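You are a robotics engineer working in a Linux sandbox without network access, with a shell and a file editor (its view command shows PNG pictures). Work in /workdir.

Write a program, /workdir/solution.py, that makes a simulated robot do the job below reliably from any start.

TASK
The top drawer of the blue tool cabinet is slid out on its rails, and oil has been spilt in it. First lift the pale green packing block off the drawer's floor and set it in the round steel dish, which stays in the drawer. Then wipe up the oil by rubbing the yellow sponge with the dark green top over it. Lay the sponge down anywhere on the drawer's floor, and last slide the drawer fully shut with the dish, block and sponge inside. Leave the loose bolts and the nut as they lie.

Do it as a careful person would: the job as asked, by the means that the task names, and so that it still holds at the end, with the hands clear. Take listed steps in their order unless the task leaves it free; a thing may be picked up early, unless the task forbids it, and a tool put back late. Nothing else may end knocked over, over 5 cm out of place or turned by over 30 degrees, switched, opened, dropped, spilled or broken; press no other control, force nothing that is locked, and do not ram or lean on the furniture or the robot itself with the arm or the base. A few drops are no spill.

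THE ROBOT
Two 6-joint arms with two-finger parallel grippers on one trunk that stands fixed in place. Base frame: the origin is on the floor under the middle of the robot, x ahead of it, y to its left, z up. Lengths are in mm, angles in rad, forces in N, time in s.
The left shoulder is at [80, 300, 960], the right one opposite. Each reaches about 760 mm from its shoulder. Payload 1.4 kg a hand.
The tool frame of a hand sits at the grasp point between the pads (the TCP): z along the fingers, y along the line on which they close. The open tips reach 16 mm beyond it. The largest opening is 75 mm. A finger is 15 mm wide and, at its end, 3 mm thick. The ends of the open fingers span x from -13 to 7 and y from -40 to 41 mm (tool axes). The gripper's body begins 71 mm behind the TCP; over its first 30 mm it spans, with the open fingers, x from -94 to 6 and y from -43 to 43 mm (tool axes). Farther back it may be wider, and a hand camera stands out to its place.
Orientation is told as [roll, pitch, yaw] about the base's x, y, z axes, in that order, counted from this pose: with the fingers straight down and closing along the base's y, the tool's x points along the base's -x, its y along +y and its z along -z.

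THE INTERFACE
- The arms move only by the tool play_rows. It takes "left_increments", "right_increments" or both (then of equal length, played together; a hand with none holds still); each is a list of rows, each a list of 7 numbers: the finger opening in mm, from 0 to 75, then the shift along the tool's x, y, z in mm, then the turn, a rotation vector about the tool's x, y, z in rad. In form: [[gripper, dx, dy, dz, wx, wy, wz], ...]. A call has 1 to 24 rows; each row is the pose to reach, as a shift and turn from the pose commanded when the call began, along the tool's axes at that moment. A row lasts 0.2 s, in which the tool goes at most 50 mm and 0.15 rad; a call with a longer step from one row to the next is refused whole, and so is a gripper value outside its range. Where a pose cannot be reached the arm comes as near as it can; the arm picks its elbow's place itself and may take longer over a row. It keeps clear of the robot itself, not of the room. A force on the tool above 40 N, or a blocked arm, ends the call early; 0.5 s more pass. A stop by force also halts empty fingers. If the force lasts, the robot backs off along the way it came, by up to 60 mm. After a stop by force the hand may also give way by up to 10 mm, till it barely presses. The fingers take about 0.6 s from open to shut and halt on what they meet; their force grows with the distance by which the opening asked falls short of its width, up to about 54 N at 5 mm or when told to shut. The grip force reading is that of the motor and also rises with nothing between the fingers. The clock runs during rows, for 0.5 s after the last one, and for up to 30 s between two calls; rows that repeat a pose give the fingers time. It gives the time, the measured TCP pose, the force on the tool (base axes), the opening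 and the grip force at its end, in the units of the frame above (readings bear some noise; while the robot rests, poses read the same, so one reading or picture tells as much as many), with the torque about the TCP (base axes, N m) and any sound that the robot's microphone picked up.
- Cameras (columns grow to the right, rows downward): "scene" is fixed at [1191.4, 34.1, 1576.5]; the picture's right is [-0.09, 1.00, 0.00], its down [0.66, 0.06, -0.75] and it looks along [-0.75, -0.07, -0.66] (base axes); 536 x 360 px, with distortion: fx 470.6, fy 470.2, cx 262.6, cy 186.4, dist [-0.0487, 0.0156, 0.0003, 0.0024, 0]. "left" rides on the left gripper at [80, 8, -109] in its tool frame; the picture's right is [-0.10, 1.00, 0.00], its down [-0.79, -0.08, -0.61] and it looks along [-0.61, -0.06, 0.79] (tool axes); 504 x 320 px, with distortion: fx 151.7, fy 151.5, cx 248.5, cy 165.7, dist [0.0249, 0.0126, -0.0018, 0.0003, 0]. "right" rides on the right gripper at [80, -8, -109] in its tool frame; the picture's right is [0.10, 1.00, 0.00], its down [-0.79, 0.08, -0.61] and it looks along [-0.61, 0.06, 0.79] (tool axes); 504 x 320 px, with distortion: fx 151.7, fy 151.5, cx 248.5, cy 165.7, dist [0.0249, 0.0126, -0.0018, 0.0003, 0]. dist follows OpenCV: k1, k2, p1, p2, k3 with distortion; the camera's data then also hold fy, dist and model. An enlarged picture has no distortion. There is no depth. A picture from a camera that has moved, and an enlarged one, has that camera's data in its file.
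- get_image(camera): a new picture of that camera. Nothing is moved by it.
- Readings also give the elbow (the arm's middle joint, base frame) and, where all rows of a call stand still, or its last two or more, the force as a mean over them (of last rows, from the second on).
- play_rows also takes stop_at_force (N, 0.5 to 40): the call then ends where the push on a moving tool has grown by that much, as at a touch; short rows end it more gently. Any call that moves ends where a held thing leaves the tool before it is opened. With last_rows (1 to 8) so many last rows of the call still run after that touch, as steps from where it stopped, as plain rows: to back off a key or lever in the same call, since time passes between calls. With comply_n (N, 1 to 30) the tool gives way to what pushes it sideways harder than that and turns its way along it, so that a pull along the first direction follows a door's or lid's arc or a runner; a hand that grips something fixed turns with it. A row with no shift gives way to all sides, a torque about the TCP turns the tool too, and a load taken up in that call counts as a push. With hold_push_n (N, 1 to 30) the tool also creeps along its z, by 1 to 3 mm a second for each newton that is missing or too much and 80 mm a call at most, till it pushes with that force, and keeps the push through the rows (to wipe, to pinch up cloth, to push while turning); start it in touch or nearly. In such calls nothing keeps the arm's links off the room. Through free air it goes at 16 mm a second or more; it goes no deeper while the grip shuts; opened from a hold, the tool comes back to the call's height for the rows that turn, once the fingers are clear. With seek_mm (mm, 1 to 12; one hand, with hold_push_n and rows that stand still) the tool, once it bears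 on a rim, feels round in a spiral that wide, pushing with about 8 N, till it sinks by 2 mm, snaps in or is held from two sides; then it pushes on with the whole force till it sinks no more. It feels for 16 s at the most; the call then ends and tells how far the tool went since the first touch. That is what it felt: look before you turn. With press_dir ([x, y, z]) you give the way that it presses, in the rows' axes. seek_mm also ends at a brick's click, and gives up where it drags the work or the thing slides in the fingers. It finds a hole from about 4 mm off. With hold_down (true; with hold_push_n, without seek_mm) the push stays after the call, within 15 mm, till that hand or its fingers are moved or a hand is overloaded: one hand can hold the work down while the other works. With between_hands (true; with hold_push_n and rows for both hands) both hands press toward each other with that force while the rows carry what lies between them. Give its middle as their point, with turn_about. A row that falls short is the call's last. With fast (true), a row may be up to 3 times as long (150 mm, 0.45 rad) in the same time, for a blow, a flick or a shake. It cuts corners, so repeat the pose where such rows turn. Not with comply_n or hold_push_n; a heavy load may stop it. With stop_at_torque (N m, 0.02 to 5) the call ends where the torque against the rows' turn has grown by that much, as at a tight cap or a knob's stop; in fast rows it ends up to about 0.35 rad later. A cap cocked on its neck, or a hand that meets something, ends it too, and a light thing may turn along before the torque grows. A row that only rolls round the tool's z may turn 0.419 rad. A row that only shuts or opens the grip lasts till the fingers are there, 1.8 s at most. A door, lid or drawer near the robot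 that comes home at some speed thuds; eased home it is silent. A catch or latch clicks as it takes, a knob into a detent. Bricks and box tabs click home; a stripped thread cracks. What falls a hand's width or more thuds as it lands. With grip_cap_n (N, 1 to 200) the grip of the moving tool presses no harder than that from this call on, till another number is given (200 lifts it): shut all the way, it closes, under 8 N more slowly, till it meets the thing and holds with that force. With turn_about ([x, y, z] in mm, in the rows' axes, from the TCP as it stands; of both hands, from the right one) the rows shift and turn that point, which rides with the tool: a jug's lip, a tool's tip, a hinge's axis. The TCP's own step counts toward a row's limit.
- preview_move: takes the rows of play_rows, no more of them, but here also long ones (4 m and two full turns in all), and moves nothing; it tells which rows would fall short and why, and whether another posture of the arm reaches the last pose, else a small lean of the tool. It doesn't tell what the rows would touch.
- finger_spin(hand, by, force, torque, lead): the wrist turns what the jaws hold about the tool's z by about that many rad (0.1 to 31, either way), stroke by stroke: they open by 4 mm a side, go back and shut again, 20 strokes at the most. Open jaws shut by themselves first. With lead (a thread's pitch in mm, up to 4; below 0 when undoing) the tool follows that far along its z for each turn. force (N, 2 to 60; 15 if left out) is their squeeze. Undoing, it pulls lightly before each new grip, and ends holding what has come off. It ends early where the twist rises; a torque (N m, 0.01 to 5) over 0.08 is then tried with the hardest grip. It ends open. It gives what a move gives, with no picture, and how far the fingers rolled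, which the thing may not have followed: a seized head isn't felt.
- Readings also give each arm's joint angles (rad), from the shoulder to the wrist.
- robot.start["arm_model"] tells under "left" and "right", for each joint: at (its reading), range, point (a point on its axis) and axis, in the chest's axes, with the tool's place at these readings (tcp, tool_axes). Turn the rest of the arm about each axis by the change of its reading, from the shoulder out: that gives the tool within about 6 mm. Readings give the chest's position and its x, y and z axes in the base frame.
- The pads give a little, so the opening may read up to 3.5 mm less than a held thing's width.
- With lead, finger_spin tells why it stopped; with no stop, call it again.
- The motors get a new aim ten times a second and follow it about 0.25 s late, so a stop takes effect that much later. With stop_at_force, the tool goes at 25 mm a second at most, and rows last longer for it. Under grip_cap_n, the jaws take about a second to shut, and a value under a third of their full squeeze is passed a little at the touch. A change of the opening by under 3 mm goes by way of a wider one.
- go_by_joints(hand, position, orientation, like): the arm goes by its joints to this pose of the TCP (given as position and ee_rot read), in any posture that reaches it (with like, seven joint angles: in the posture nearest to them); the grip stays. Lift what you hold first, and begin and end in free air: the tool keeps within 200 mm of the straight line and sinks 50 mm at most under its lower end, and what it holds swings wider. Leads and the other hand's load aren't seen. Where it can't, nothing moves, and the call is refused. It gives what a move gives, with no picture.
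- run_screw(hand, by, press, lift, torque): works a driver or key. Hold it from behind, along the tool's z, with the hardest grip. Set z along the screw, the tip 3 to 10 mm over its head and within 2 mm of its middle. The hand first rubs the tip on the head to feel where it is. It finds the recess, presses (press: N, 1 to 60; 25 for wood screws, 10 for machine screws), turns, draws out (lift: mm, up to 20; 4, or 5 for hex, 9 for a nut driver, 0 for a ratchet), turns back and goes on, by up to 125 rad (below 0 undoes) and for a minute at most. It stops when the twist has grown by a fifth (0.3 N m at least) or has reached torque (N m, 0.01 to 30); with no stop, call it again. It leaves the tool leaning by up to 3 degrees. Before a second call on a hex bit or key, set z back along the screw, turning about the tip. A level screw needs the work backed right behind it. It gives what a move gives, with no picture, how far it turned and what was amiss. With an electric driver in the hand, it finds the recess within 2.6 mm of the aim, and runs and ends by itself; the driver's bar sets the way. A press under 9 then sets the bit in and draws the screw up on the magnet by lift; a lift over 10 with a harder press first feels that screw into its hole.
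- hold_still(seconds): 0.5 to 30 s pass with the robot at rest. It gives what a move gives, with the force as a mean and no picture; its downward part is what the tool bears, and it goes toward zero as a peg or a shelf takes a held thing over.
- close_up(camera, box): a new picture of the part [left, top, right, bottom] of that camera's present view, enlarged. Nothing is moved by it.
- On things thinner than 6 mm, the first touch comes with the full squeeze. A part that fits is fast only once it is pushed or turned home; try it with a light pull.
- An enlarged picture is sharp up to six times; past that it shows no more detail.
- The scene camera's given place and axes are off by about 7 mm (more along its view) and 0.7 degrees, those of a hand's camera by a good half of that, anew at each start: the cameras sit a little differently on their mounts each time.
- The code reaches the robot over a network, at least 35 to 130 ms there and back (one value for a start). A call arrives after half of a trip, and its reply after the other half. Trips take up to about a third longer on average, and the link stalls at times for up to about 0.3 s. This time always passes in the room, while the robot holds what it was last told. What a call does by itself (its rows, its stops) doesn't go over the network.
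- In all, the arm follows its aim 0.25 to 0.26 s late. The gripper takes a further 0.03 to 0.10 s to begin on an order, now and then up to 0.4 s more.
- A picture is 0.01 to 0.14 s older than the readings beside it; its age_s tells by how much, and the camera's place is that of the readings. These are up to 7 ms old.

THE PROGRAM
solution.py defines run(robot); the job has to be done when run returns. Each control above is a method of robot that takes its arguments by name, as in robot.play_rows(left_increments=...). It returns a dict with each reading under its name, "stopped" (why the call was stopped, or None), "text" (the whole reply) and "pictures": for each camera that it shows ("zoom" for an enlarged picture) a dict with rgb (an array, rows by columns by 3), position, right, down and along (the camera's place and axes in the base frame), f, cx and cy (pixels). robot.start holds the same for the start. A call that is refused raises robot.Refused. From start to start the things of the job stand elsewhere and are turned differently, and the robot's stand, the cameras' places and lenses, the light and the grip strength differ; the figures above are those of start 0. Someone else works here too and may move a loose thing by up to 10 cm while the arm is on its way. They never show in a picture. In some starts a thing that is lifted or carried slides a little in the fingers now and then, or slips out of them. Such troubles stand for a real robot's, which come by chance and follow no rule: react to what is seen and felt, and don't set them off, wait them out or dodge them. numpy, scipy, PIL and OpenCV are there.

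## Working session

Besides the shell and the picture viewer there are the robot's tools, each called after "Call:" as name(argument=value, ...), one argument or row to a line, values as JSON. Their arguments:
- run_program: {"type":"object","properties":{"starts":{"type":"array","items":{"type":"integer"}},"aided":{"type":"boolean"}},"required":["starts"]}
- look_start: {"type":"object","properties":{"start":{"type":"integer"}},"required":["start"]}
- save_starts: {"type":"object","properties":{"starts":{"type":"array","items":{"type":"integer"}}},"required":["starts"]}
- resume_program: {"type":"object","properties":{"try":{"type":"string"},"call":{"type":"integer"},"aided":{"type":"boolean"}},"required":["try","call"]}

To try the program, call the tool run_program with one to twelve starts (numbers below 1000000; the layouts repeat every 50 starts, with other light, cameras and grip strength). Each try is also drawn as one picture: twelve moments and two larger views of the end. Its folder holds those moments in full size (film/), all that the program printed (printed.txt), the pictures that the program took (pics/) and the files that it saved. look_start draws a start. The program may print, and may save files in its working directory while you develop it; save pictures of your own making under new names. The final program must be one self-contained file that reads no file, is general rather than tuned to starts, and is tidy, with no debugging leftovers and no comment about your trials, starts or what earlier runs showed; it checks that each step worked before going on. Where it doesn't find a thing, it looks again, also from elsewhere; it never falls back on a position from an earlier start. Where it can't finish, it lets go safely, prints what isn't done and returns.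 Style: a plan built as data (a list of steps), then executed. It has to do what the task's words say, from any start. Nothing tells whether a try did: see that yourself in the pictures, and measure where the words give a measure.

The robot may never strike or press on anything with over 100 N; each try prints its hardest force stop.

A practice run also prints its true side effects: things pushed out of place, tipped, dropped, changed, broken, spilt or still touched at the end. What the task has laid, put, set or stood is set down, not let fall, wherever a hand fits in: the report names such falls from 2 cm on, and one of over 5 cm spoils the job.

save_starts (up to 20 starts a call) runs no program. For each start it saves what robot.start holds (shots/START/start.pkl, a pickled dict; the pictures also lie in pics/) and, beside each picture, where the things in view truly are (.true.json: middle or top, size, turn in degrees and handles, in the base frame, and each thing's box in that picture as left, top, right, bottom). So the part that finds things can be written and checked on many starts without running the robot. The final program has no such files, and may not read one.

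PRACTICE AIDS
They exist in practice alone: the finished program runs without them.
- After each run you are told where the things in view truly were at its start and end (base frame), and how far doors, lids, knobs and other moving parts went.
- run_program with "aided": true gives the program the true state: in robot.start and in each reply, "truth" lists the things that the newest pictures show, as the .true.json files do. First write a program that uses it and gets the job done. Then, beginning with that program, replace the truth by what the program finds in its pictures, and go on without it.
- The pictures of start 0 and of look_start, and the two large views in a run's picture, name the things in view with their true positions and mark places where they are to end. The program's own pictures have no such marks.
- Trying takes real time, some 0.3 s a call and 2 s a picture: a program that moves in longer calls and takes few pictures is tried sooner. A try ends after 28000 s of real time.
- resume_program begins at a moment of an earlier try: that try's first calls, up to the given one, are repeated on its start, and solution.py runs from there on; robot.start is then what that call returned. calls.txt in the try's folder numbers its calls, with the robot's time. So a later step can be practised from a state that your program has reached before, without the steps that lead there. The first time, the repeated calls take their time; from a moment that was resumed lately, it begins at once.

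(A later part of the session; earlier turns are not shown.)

```bash
cd /workdir; ls dev runs; wc -l dev/*.py; cat dev/build.sh
```

```text
dev:
a.txt
a0
a1
all.txt
arm.py
b.txt
build.sh
c1.py
c2.py
common.py
e10.py
ed.py
exp1.py
exp2.py
exp3.py
exp4.py
exp5.py
exp6.py
exp7.py
exp8.py
exp9.py
f2.py
f3.py
f4.py
f5.py
f6.py
f7.py
f8.py
feas.py
fitdims.py
fitdims2.py
fits.pkl
geo.py
hand0.py
job.py
kin.py
l1.py
l2.py
lib.py
m1.py
m2.py
o1.py
o2.py
old
p1.py
p2.py
p3.py
p4.py
pinch0.py
plan.py
r1.py
rect.py
see.py
sheet.py
sheet0.png
sheet1.png
sheet2.png
sheet3.png
sheet4.png
sheet5.png
t1.py
t2.py
t3.py
t4.py
t5.py
t6.py
t7.py
tab.py
trace.py
v.png
v1.py
v2.png
v3.py
vo.py
vv.py

runs:
002_start1
005_start24
006_start1
006_start18
006_start29
006_start37
006_start41
006_start9
007_start15
008_start12
008_start17
008_start18
008_start21
008_start26
008_start4
009_start1
009_start18
009_start4
009_start9
010_start1
010_start18
010_start33
010_start7
011_start2
012_start2
013_start1
013_start18
013_start31
013_start41
013_start9
014_start1
014_start18
015_start18
015_start41
016_start1
016_start18
017_start15
018_start12
018_start17
018_start24
018_start4
019_start21
019_start33
020_start21
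020_start33
021_start0
021_start12
021_start17
021_start24
021_start39
021_start8
   156 dev/arm.py
     9 dev/c1.py
    18 dev/c2.py
    23 dev/common.py
    52 dev/e10.py
     8 dev/ed.py
    29 dev/exp1.py
   109 dev/exp2.py
    25 dev/exp3.py
    31 dev/exp4.py
    33 dev/exp5.py
    43 dev/exp6.py
    32 dev/exp7.py
    40 dev/exp8.py
    39 dev/exp9.py
    20 dev/f2.py
    10 dev/f3.py
     6 dev/f4.py
    18 dev/f5.py
    11 dev/f6.py
    11 dev/f7.py
    15 dev/f8.py
    29 dev/feas.py
    84 dev/fitdims.py
    84 dev/fitdims2.py
   106 dev/geo.py
    41 dev/hand0.py
   324 dev/job.py
    85 dev/kin.py
    29 dev/l1.py
    14 dev/l2.py
    20 dev/lib.py
    14 dev/m1.py
    11 dev/m2.py
    17 dev/o1.py
    14 dev/o2.py
    42 dev/p1.py
   326 dev/p2.py
    28 dev/p3.py
   111 dev/p4.py
    35 dev/pinch0.py
   289 dev/plan.py
    15 dev/r1.py
    16 dev/rect.py
   335 dev/see.py
    22 dev/sheet.py
    23 dev/t1.py
    23 dev/t2.py
    10 dev/t3.py
    20 dev/t4.py
    10 dev/t5.py
     9 dev/t6.py
    15 dev/t7.py
    16 dev/tab.py
    54 dev/trace.py
    17 dev/v1.py
     6 dev/v3.py
     9 dev/vo.py
    10 dev/vv.py
  3051 total
cd /workdir/dev; cat kin.py geo.py see.py arm.py plan.py job.py $@ > ../solution.py; python -m py_compile ../solution.py && rm -rf ../__pycache__; wc -l ../solution.py
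```

```bash
cd /workdir; cat dev/plan.py
```

```text
PAD = np.array([[x, y, z] for y in (-0.5, 0.5) for z, back in ((16, -11), (6, -16), (-4, -22), (-14, -30))
                for x in np.linspace(back, 7, 4)])
SAFE = 4.0

# The block's sloping sides slip from fingers that don't close level and square; the sponge is forgiving.
Grip = collections.namedtuple("Grip", "opening height bite force span scales")
Pinch = collections.namedtuple("Pinch", "chord force span scales")
GRIPS = {"block": Grip(54.0, 1, 5, 20, np.array([1, 0.17, 0.85, 0.025, 9]), [0.1, 0.45, 0.02, 6]),
         "sponge": Grip(OPEN, 6, 24, 10, np.array([1, 0.08, 0.85, 0.14, 18]), [0.05, 0.35, 0.07, 7])}
PINCHES = {"block": Pinch(-np.inf, 5, np.array([np.pi, 1.0, 0.27, 18, 1]), [14, 0.6, 0.13, 9]),
           "sponge": Pinch(40, 5, np.array([np.pi, 1.05, 0.4, 38, 26]), [30, 0.6, 0.13, 16])}


class Hold:
    """Poses of a hand in the frame of the thing that it takes, whose origin lies on the floor."""

    def __init__(self, offset, axes, opening):
        self.offset, self.axes, self.opening = offset, axes, opening

    @classmethod
    def over(cls, name, angles, spots, opening):
        """With the fingertips near the floor, and the part of the pads that will bear centred on spots (x, y)."""
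        axes = tool_axes(*angles.T)
        pad = PAD @ np.swapaxes(axes, 1, 2)
        weight = np.maximum(pad[..., 2:].min(1, keepdims=True) + GRIPS[name].bite - pad[..., 2:], 0)
        middle = (weight * pad).sum(1) / weight.sum(1)
        return cls(np.c_[spots - middle[:, :2], GRIPS[name].height + tip_depth(axes, opening)], axes, opening)

    @classmethod
    def across(cls, name, x):
        """Across a thing's width, from the side that the hand faces, its skew, pitch and roll, and a shift lengthways."""
        angles = np.c_[np.where(x[:, 0] > 0, np.pi, 0) + x[:, 1], x[:, 2:4]]
        return cls.over(name, angles, x[:, 4:5] * [1, 0], GRIPS[name].opening)

    def first(self):
        return Hold(self.offset[0], self.axes[0], self.opening)

    def at(self, centre, axes):
        return centre + apply(axes, self.offset), axes @ self.axes

    def straddle(self, size):
        """How far the pads stay from a box as they come down, and how much of it they then have between them."""
        half = size * [0.5, 0.5, 1]
        beyond = np.abs(self.offset[:, None] + (PAD * [1, self.opening, 1]) @ np.swapaxes(self.axes, 1, 2)) - half + [5, 5, 0]
        gap = np.maximum(np.linalg.norm(np.maximum(beyond[..., :2], 0), axis=-1) - 5, 2 * beyond[..., 2]).min(-1)
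        middle, way = self.offset + apply(self.axes, [-2, 0, 10]), self.axes[..., 1] + 1e-6
        first, second = (-half - middle) / way, (half - 4 * UP - middle) / way
        enter, leave = np.minimum(first, second).max(-1), np.maximum(first, second).min(-1)
        return gap, np.minimum(leave, self.opening / 2) - np.maximum(enter, -self.opening / 2)

    def load(self, size):
        """Balls in the tool's frame that stand for the thing held."""
        radius = size[2] / 2
        centres = np.array([[x, y, 0] for x in (-1, 0, 1) for y in (-1, 1)]) * (size / 2 - radius + 2) + radius * UP
        return np.c_[(centres - self.offset) @ self.axes, np.full(len(centres), radius)]


def comfort(hand, obstacles, pos, rot, opening, rise=40.0):
    """The gap round a hand that comes down to a pose; below SAFE, and falling steeply, where it can't."""
    gap, room = hand.clearance(obstacles, pos, rot, opening)
    room = np.minimum(room, hand.kin.inverse(pos + rise * UP, rot)[1])
    return np.minimum(gap, 15) + 2 * np.minimum(gap - SAFE, 0) + 600 * np.minimum(room, 0) + 60 * np.minimum(room - 0.1, 0)


def strain(values, scales):
    return np.square(values / np.asarray(scales)).sum(-1)


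def skew(yaw):
    return np.degrees(np.arcsin(np.abs(np.sin(yaw))))


def best_of(hands, rate, low, high):
    """The hand and the point of a box with the best merit, and their comfort; `rate` gives both."""
    found = [(*search(lambda x: rate(hand, x)[0], low, high), hand) for hand in hands]
    x, _, hand = max(found, key=lambda entry: entry[1])
    return hand, x[None], rate(hand, x[None])[1][0]


def in_dish(dish, block, x):
    """Poses of the block on the dish's floor, from its turn, two tilts and a shift."""
    axes = turn(np.c_[x[:, 1:3], 0 * x[:, 0]]) @ about_z(x[:, 0]) @ block.axes
    return dish + np.c_[x[:, 3:5], DISH_BASE + np.abs(axes[:, 2, :2]) @ SIZES["block"][:2] / 2], axes


DISH_RANGE, DISH_SCALES = np.array([np.pi, 0.35, 0.35, 14, 14]), [1.8, 0.17, 0.17, 8, 8]


def pick_comfort(hand, site, name, hold):
    """The comfort of taking a thing where it lies, and how much the hold repeats those tried there before."""
    thing = site.things[name]
    pos, rot = hold.at(thing.centre, thing.axes)
    repeats = sum(np.maximum(1 - np.linalg.norm(rot - tried, axis=(1, 2)) / 0.5, 0)
                  for side, centre, tried in site.tried if side == hand.side and np.linalg.norm(centre - thing.centre) < 20)
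    return comfort(hand, site.obstacles(name), pos, rot, hold.opening), 6 * repeats


def dish_comfort(hand, site, hold, x):
    return comfort(hand, site.obstacles("block"), *hold.at(*in_dish(site.dish, site.things["block"], x)), 48.0, 55)


def plan_block_hold(hands, site):
    def rate(hand, x):
        hold = Hold.across("block", x)
        (pick, stale), place = pick_comfort(hand, site, "block", hold), dish_comfort(hand, site, hold, x[:, 5:])
        cost = stale + strain(x[:, 1:], [*GRIPS["block"].scales, *DISH_SCALES])
        return np.minimum(pick, place) + 0.2 * (pick + place) - cost, np.minimum(pick, place)

    span = np.r_[GRIPS["block"].span, DISH_RANGE]
    hand, x, ease = best_of(hands, rate, -span, span)
    return hand, Hold.across("block", x).first(), ease


def plan_block_place(hand, hold, site):
    def rate(hand, x):
        ease = dish_comfort(hand, site, hold, x)
        return ease - strain(x, DISH_SCALES), ease

    _, x, ease = best_of([hand], rate, -DISH_RANGE, DISH_RANGE)
    centre, axes = in_dish(site.dish, site.things["block"], x)
    return *hold.at(centre[0], axes[0]), ease


def wipe_lanes(site):
    """Where the sponge's middle goes: lanes across the drawer, from the innermost outward, each with its two ends."""
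    oil = site.drawer.local(site.oil)
    middle, half = (oil.min(0) + oil.max(0)) / 2, np.maximum(np.ptp(oil, axis=0) / 2 + [-16, 15, 0], [8, 45, 0])
    lanes = np.linspace(-1, 1, int(half[0] / 9) + 2)
    return site.drawer.world(middle + np.array([[[u, v, 0] for v in (-1, 1)] for u in lanes]) * half)


def wipe_comfort(hand, site, hold, turns, lanes=(0, -1)):
    obstacles, axes = site.obstacles("sponge"), about_z(turns) @ site.things["sponge"].axes
    ends = wipe_lanes(site)[list(lanes)].reshape(-1, 3)
    return np.min([comfort(hand, obstacles, *hold.at(end, axes), 40.0, 20) for end in ends], 0)


def plan_sponge_hold(hands, site):
    def rate(hand, x):
        hold = Hold.across("sponge", x)
        (pick, stale), wipe = pick_comfort(hand, site, "sponge", hold), wipe_comfort(hand, site, hold, x[:, 5])
        cost = stale + strain(x[:, 1:], [*GRIPS["sponge"].scales, 1.8])
        return np.minimum(pick, wipe) + 0.2 * (pick + wipe) - cost, np.minimum(pick, wipe)

    span = np.r_[GRIPS["sponge"].span, np.pi]
    hand, x, ease = best_of(hands, rate, -span, span)
    return hand, Hold.across("sponge", x).first(), ease


def plan_wipe(hand, hold, site):
    """The hand's lanes and its turn for wiping. It trails the sponge behind it, since a pushed sponge jams."""
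    turns = np.linspace(-np.pi, np.pi, 181)
    ease = wipe_comfort(hand, site, hold, turns)
    best = np.argmax(ease - (turns / 1.8) ** 2)
    lanes, rot = hold.at(wipe_lanes(site), about_z(turns[best]) @ site.things["sponge"].axes)
    middle = lanes.mean((0, 1))
    levers = hand.kin.joints(hand.kin.inverse(middle, rot)[0])[1:3] - middle
    leaning = (levers[:, 2] * [1, 6]) @ levers
    return lanes if leaning @ (lanes[0, 1] - lanes[0, 0]) > 0 else lanes[:, ::-1], rot, ease[best]


def plan_pinch(hands, site, name):
    """A hold that is good enough to slide a thing along the floor, for where no hand has room to take it properly."""

    def holds(x):
        return Hold.over(name, x[:, :3], x[:, 3:5], opening)

    def rate(hand, x):
        hold = holds(x)
        (ease, stale), (gap, chord) = pick_comfort(hand, site, name, hold), hold.straddle(SIZES[name])
        lack = 3 * np.maximum(6 - gap, 0) + np.maximum(pinch.chord - chord, 0) + np.maximum(skew(x[:, 0]) - 50, 0)
        return ease - lack - stale - strain(np.c_[skew(x[:, 0]), x[:, 1:4]], pinch.scales), ease

    pinch, found = PINCHES[name], []
    for opening in (OPEN, 58.0):
        hand, x, ease = best_of(hands, rate, -pinch.span, pinch.span)
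        found.append((rate(hand, x)[0][0], hand, holds(x).first(), ease))
    return max(found, key=lambda entry: entry[0])[1:]


def floor_comfort(hand, hold, site, name, centres, axes):
    """The comfort of a hand that holds a thing on the floor, and the free floor round the thing."""
    footprint = np.array([[x, y, 0] for x in (-1, 0, 1) for y in (-1, 0, 1)]) * (SIZES[name] / 2 - 12)
    room = site.floor.room(centres[:, None] + footprint @ np.swapaxes(axes, 1, 2), site.drawer).min(1)
    return comfort(hand, site.obstacles(name), *hold.at(centres, axes), hold.opening), room - 14


def plan_lay(hand, hold, site, name, axes, suits):
    """A pose in which a held thing lies on free floor; `suits` rates its centres and turns, given three free numbers."""
    drawer = site.drawer

    def placed(x):
        return drawer.world(np.c_[x[:, 1:3], np.full(len(x), FLOOR)]), about_z(x[:, 0]) @ axes

    def rate(hand, x):
        centres, turned = placed(x)
        ease = np.minimum(*floor_comfort(hand, hold, site, name, centres, turned))
        return ease + 3 * np.minimum(ease - SAFE - 2, 0) + suits(centres, x[:, 0], x[:, 3:]) - (x[:, 0] / 0.7) ** 2, ease

    low, high = [-1.9, FACE + 60, 60 - SIDE, -1, -1, -1], [1.9, FRONT - drawer.slid - 35, SIDE - 50, 1, 1, 1]
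    _, x, ease = best_of([hand], rate, low, high)
    centres, turned = placed(x)
    return *hold.at(centres[0], turned[0]), ease


def gap_to(points, name, centres, axes):
    """How far a thing's outline stays from the nearest of some points on the floor."""
    beyond = np.abs((points - centres[:, None]) @ axes)[..., :2] - SIZES[name][:2] / 2
    return (np.linalg.norm(np.maximum(beyond, 0), axis=-1) + np.minimum(beyond.max(-1), 0)).min(1)


def plan_slide(hands, hand, hold, site, name):
    """Where to slide a pinched thing: nearby, past the oil, and so that a hand can then take it and work with it."""
    thing, obstacles, oil = site.things[name], site.obstacles(name), site.oil[::len(site.oil) // 60 + 1]
    dry = min(gap_to(oil, name, thing.centre[None], thing.axes[None])[0], 8)

    def usable(other, centres, axes, free):
        proper = Hold.across(name, np.c_[free[:, 0], 0 * free[:, 0], GRIPS[name].span[2] * free[:, 1], np.zeros((len(free), 2))])
        work = (dish_comfort(other, site, proper, np.outer(free[:, 2], [np.pi, 0, 0, 0, 0])) if name == "block"
                else wipe_comfort(other, site, proper, np.pi * free[:, 2], [0]))
        picks = [comfort(other, obstacles, *proper.at(centres, about_z(slip) @ axes), proper.opening) for slip in (-0.15, 0.15)]
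        return np.minimum(*picks) + 0.5 * np.minimum(work - 12, 0)

    def suits(centres, turns, free):
        way = [(thing.centre + share * (centres - thing.centre), about_z(share * turns) @ thing.axes) for share in (0.33, 0.67, 1)]
        eases = [floor_comfort(hand, hold, site, name, *pose) for pose in way[:2]]
        hindrance = sum(np.minimum(ease - SAFE, 0) + 0.3 * np.minimum(room, 0) for ease, room in eases)
        wet = np.minimum(np.min([gap_to(oil, name, *pose) - gap for pose, gap in zip(way, (dry, dry, 8))], 0), 0)
        return (np.max([usable(other, *way[-1], free) for other in hands], 0) + hindrance + (1.0 if name == "block" else 0.3) * wet
                - np.linalg.norm(centres - thing.centre, axis=1) / 15 - 3 * free[:, 1] ** 2)

    return plan_lay(hand, hold, site, name, thing.axes, suits)


def plan_aside(hand, hold, site):
    """Where to lay the sponge down so that the scene camera sees all of the spill's place."""
    held, spill = hand.rot @ hold.axes.T, site.floor.points(site.spill, site.drawer)
    here, axes = (hand.pos - held @ hold.offset) * [1, 1, 0] + FLOOR * UP, about_z(np.arctan2(held[1, 0], held[0, 0]))
    sight = site.view.position - spill.mean(0)
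    spill = spill[::len(spill) // 40 + 1]
    spill = np.vstack([spill, spill + sight * SIZES["sponge"][2] / sight[2]])

    def suits(centres, turns, _):
        return 0.5 * np.minimum(gap_to(spill, "sponge", centres, about_z(turns) @ axes) - 22, 0) - strain(centres - here, 100)

    return plan_lay(hand, hold, site, "sponge", axes, suits)


def plan_push(hands, site):
    """A pose of the shut fingertips on the handle, from which the arm can follow the drawer all the way in."""
    drawer, shut = site.drawer, copy.copy(site.drawer)
    shut.slid = TRAVEL

    def poses(x, u):
        rot = tool_axes(drawer.heading + np.pi + x[:, 1], -x[:, 2], x[:, 3])
        return drawer.world(np.c_[np.full(len(x), u), x[:, 0], np.full(len(x), HANDLE_Z)]) - apply(rot, [-2, 0, TIP]), rot

    def rate(hand, x):
        stations = np.linspace(HANDLE - drawer.slid + 45, HANDLE - TRAVEL - 40, 4)
        room = np.min([hand.kin.inverse(*poses(x, u))[1] for u in stations], 0)
        gap = np.minimum(hand.clearance(site.obstacles(), *poses(x, HANDLE - drawer.slid + 25), 0.0)[0],
                         hand.clearance(Obstacles(shut), *poses(x, HANDLE - TRAVEL + 25), 0.0)[0])
        ease = np.minimum(gap, 20) + 600 * np.minimum(room, 0)
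        return ease + 100 * np.minimum(room, 0.25) - strain(x - [0, 0, 0.9, 0], [150, 0.26, 0.17, 0.15]), ease

    hand, x, ease = best_of(hands, rate, [-260, -0.8, 0.6, -0.5], [260, 0.8, 1.3, 0.5])
    pos, rot = poses(x, HANDLE - drawer.slid)
    return hand, pos[0], rot[0], ease


def plan_survey(hands, obstacles, spot):
    """A pose from which a hand's camera looks down on a spot."""

    def poses(x):
        rot = tool_axes(*x[:, :3].T)
        return spot + x[:, 3:] - apply(rot, [80, 0, -109]), rot

    def rate(hand, x):
        pos, rot = poses(x)
        gap, room = hand.clearance(obstacles, pos, rot, OPEN, landing=False)
        aim = -(apply(rot, [-0.3, 0, 0.95]) * x[:, 3:]).sum(1) / np.linalg.norm(x[:, 3:], axis=1)
        ease = np.minimum(gap, 45) + 600 * np.minimum(room - 0.1, 0)
        return ease + 60 * aim - strain(x[:, 3:], [40, 40, 100]), ease

    hand, x, ease = best_of(hands, rate, [-np.pi, -0.9, -0.6, -200, -200, 220], [np.pi, 0.9, 0.6, 200, 200, 400])
    pos, rot = poses(x)
    return hand, pos[0], rot[0], ease
```

```bash
cd /workdir; cat dev/job.py
```

```text
class Site:
    """What the cameras have shown of the drawer and of the things in it."""

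    def __init__(self, robot, hands):
        self.robot, self.hands = robot, hands
        self.drawer, self.correction, self.view = None, (np.zeros(3), np.zeros(3)), None
        self.things, self.dish, self.in_scene = {}, None, set()
        self.floor, self.spill, self.oil = None, None, None
        self.tried = []

    def obstacles(self, without=None):
        posts = [] if self.floor is None else self.floor.posts(self.drawer)
        for name, thing in self.things.items():
            length, width, height = SIZES[name]
            if name != without:
                ends = thing.world(np.outer([-0.5, 0.5], [length - width + 5, 0, 0]))
                posts += [(x, y, 0.6 * width, height) for x, y, _ in ends]
        return Obstacles(self.drawer, self.dish, posts)

    def scene_view(self):
        view = View(self.robot.get_image(camera="scene")["pictures"]["scene"])
        for hand in self.hands:
            view.cover(hand.outline(), 10)
        return view

    def find_drawer(self):
        found = find_drawer(self.scene_view())
        if found is not None:
            self.drawer, *self.correction = found
        return found is not None

    def look(self):
        """Take in the drawer and whatever the scene camera shows in it."""
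        self.view = self.scene_view().corrected(*self.correction)
        slid = find_slide(self.view, self.drawer)
        if abs(slid - self.drawer.slid) > 4:
            self.drawer.slid = slid
        self.in_scene = {name for name in ("dish", *SIZES) if self.drawer.slid < 200 and self.sight(name, self.view)}

    def sight(self, name, view, tcp=None):
        found = find_dish(view, self.drawer) if name == "dish" else find_thing(view, self.drawer, name, tcp)
        if found is None:
            return False
        if name == "dish":
            self.dish = found
        elif self.dish is not None and np.linalg.norm(found.centre - self.dish) < DISH_RADIUS:
            self.things[name] = find_thing(view, self.drawer, name, tcp, DISH_BASE) or found
        else:
            self.things[name] = found
        return True

    def surveys(self, spots):
        """Views from a hand's camera above each of these spots in turn."""
        for spot in spots:
            hand, pos, rot, ease = plan_survey(self.hands, self.obstacles(), spot)
            if ease > 25:
                hand.opening = OPEN
                hand.go(self.obstacles(), pos, rot, margin=35, within=15)
                view, tcp = hand.view(), hand.pos
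                hand.park(self.obstacles())
                yield view, tcp

    def floor_spots(self):
        return self.drawer.world([[80 - self.drawer.slid / 2, v, FLOOR] for v in (0, -190, 190)])

    def locate(self, name):
        """Make sure of a thing's place, from above if the scene camera doesn't show it."""
        if name not in self.in_scene and not any(self.sight(name, *seen) for seen in self.surveys(self.floor_spots())):
            raise Setback(f"the {name} is not to be seen")

    def map_floor(self, view):
        rim = about_z(np.arange(16) * np.pi / 8)[:, :, 0] * DISH_RADIUS + self.dish
        solids = [np.vstack([rim, rim + DISH_HEIGHT * UP])]
        solids += [thing.world(corners(SIZES[name] * [-0.5, -0.5, 0], SIZES[name] * [0.5, 0.5, 1])) for name, thing in self.things.items()]
        view.cover([np.c_[points, np.zeros(len(points))] for points in solids], 9)
        return FloorMap(view, self.drawer)

    def find_oil(self, afresh):
        """Find the spill afresh, or else what is left of it."""
        spots = self.floor_spots() if afresh else [self.floor.points(self.spill, self.drawer).mean(0)]
        for view, _ in itertools.chain([(self.view, None)], self.surveys(spots)):
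            floor = self.map_floor(view)
            spill = floor.spill() if afresh else None
            spill = self.spill if spill is None else spill
            if spill is not None and (afresh or floor.shown[spill].mean() > 0.9 or floor.traces(spill).sum() > 50):
                floor.sort_out(spill)
                self.floor, self.spill = floor, spill
                self.oil = floor.points(floor.traces(spill) | (spill & afresh), self.drawer)
                return
        raise Setback("the oil's place is not to be seen")


class Job:
    def __init__(self, robot):
        self.hands = [Hand(robot, side) for side in ("left", "right")]
        self.site = Site(robot, self.hands)
        self.hand, self.hold, self.pose = None, None, None
        self.ready, self.wiped, self.pushed_home = False, False, False

    def stand_back(self):
        """Set down what is held, take the hands away and look."""
        for hand in self.hands:
            if hand.load is not None:
                if hand.width > 4:
                    hand.touch_down()
                self.release()
        if self.site.drawer is not None:
            for hand in self.hands:
                hand.park(self.site.obstacles())
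        if self.ready:
            self.site.look()

    def get_ready(self):
        if not self.site.find_drawer():
            for hand in self.hands:
                hand.line(np.minimum(hand.pos + 80 * UP, [np.inf, np.inf, 1100]))
            raise Setback("the drawer is not to be seen")
        for hand in self.hands:
            hand.park(self.site.obstacles())
            hand.calibrate(self.site.obstacles())
        self.ready = self.site.find_drawer()

    def is_ready(self):
        return self.ready

    def resight(self, name, tolerance):
        """Look at a thing with the hand's camera, and tie the hand's readings to where it shows."""
        hand, known = self.hand, self.site.things[name]
        seen = find_thing(hand.view(), self.site.drawer, name, hand.pos)
        if seen is None:
            raise Setback(f"the hand's camera doesn't show the {name}")
        if seen.axes[:, 0] @ known.axes[:, 0] < 0:
            seen.axes = about_z(np.pi) @ seen.axes
        change = seen.centre - known.centre
        if np.linalg.norm(change) > tolerance or seen.axes[:, 0] @ known.axes[:, 0] < np.cos(0.35):
            raise Setback(f"the {name} is no longer where it was")
        hand.register(change - seen.rise * UP)
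        known.axes = seen.axes
        return np.linalg.norm(change)

    def reach(self, name, hand, hold, ease):
        """Bring the open fingers just above a thing, guided by the hand's camera."""
        if ease < SAFE:
            raise Setback(f"no hand has room to take the {name}")
        self.hand, self.hold, hand.opening = hand, hold, hold.opening
        thing, height, obstacles = self.site.things[name], SIZES[name][2], self.site.obstacles(name)
        pos, rot = hold.at(thing.centre, thing.axes)
        self.site.tried.append((hand.side, thing.centre, rot))
        hand.go(self.site.obstacles(), hand.standoff(obstacles, pos, rot, height + 35), rot)
        self.resight(name, 32)
        pos, rot = hold.at(thing.centre, thing.axes)
        if hand.kin.inverse(pos, rot)[1] < -0.02:
            raise Setback(f"the {name} lies farther off than it seemed")
        hand.go(obstacles, pos + (height + 22) * UP, rot, margin=10)
        for _ in range(4):
            pos, rot = hold.at(thing.centre, thing.axes)
            hand.settle(pos + (height + 10) * UP, rot)
            if self.resight(name, 18) < 2.5:
                break
        return hold.at(thing.centre, thing.axes)

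    def take(self, name, plan, force):
        """Lower the fingers round a thing and close them."""
        pos, rot = self.reach(name, *plan)
        hand = self.hand
        hand.line(pos + 8 * UP, rot, step=5)
        hand.settle(pos + (4 if name == "block" else 0) * UP, rot, 2)
        if name == "block":
            hand.touch_down()
        if hand.pos[2] > pos[2] + 9:
            raise Setback(f"the fingers didn't get down beside the {name}")
        hand.load = self.hold.load(SIZES[name])
        hand.grip(0.0, force)
        if hand.width < (20 if name == "block" else 4):
            raise Setback(f"the fingers missed the {name}")

    def release(self):
        self.hand.load = None
        self.hand.grip(self.hold.opening)

    def bring_out(self, name):
        """Pinch a thing and slide it to where a hand can take it properly."""
        hand, hold, _ = plan = plan_pinch(self.hands, self.site, name)
        pos, rot, ease = plan_slide(self.hands, hand, hold, self.site, name)
        if ease < SAFE:
            raise Setback(f"there is no better place for the {name}")
        self.take(name, plan, PINCHES[name].force)
        pos[2] = hand.pos[2] + 3
        hand.line(pos, rot, step=5)
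        hand.line(pos, rot, step=5)
        self.release()

    def pick(self, name, planner):
        for _ in range(3):
            plan = planner(self.hands, self.site)
            if plan[2] > SAFE + 2:
                break
            self.site.find_oil(not self.wiped)
            self.bring_out(name)
            self.stand_back()
            self.site.locate(name)
        self.take(name, plan, GRIPS[name].force)

    def pick_block(self):
        self.pick("block", plan_block_hold)
        self.hand.rise(40)

    def place_block(self):
        hand, site = self.hand, self.site
        for tolerance in (0, 4, 4, 8):
            pos, rot, ease = plan_block_place(hand, self.hold, site)
            if ease < SAFE:
                raise Setback("the hand has no room in the dish")
            hand.go(site.obstacles("block"), pos + (DISH_HEIGHT - DISH_BASE + 16) * UP, rot, margin=14)
            dish = find_dish(hand.view(), site.drawer, site.dish)
            if dish is None:
                dish = find_dish(site.scene_view().corrected(*site.correction), site.drawer, site.dish)
            if dish is None:
                raise Setback("the dish is not to be seen")
            change = dish - site.dish
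            if np.linalg.norm(change) < 15:
                break
            site.dish = dish
        hand.settle(pos + change + (DISH_HEIGHT - DISH_BASE + 10) * UP, rot, 3)
        hand.line(pos + change + 8 * UP, rot, step=6)
        hand.touch_down()
        self.hold.opening = min(hand.width + 14, OPEN)
        self.release()

    def block_in_dish(self):
        self.site.locate("dish")
        self.site.locate("block")
        return np.linalg.norm(self.site.things["block"].centre - self.site.dish) < DISH_FLOOR - 20

    def pick_sponge(self):
        self.pick("sponge", plan_sponge_hold)
        self.hand.rise(20)

    def wipe(self):
        hand, obstacles = self.hand, self.site.obstacles("sponge")
        lanes, rot, ease = plan_wipe(hand, self.hold, self.site)
        if ease < SAFE:
            raise Setback("the hand has no room over the oil")
        for start, end in [*lanes, *lanes[-2::-1]]:
            hand.go(obstacles, start + 16 * UP, rot, margin=12, within=6)
            hand.line(start + 2 * UP, rot, step=5)
            hand.touch_down()
            hand.line(np.r_[end[:2], hand.pos[2]], rot, step=8)
            hand.rise(20)
        self.wiped = True

    def put_sponge_aside(self):
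        hand = self.hand
        pos, rot, ease = plan_aside(hand, self.hold, self.site)
        if ease < SAFE:
            raise Setback("there is no free place for the sponge")
        hand.go(self.site.obstacles("sponge"), pos + 14 * UP, rot, margin=12)
        hand.line(pos + 4 * UP, rot, step=5)
        hand.touch_down()
        self.release()

    def oil_gone(self):
        self.site.locate("sponge")
        self.site.find_oil(not self.wiped)
        return self.wiped and len(self.site.oil) < 25

    def push_drawer(self):
        drawer, out = self.site.drawer, self.site.drawer.axes[:, 0]
        hand, pos, rot, ease = plan_push(self.hands, self.site)
        if ease < SAFE:
            raise Setback("no hand can follow the drawer in")
        hand.opening = 0.0
        hand.go(self.site.obstacles(), pos + 45 * out, rot, within=3)
        home = pos - (TRAVEL - drawer.slid) * out
        hand.line(pos - 15 * out, rot, step=5)
        for _ in range(14):
            if (hand.pos - home) @ out > 50:
                hand.line(home + max((hand.pos - home) @ out - 40, 35) * out, rot, step=8)
                drawer.slid = TRAVEL - (hand.pos - home) @ out
        for _ in range(14):
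            before = (hand.pos - home) @ out
            hand.line(home + (before - 10) * out, rot, step=3)
            if before - (hand.pos - home) @ out < 4 and before < 25:
                self.pushed_home, drawer.slid = True, TRAVEL
                break
        hand.line(hand.pos + 60 * out, rot)

    def drawer_shut(self):
        return self.pushed_home and self.site.drawer.slid > TRAVEL - 25


Step = collections.namedtuple("Step", "aim actions done tries")

PLAN = [
    Step("find the open drawer", [Job.get_ready], Job.is_ready, 3),
    Step("set the packing block in the dish", [Job.pick_block, Job.place_block], Job.block_in_dish, 8),
    Step("wipe up the oil and lay the sponge down", [Job.pick_sponge, Job.wipe, Job.put_sponge_aside], Job.oil_gone, 8),
    Step("slide the drawer shut", [Job.push_drawer], Job.drawer_shut, 3),
]


def carry_out(job, step, troubles):
    """Work at a step until a look shows it done; the hands are empty and clear at each look."""
    for tries_left in range(step.tries, -1, -1):
        try:
            job.stand_back()
            if step.done(job):
                return True
            for action in step.actions if tries_left else []:
                action(job)
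        except troubles as trouble:
            print(f"Trying to {step.aim}: {trouble}")
    return False


def run(robot):
    job = Job(robot)
    for index, step in enumerate(PLAN):
        if not carry_out(job, step, (Setback, robot.Refused)):
            print("Not done: " + "; ".join(left.aim for left in PLAN[index:]))
            return
    print("The job is done.")
```

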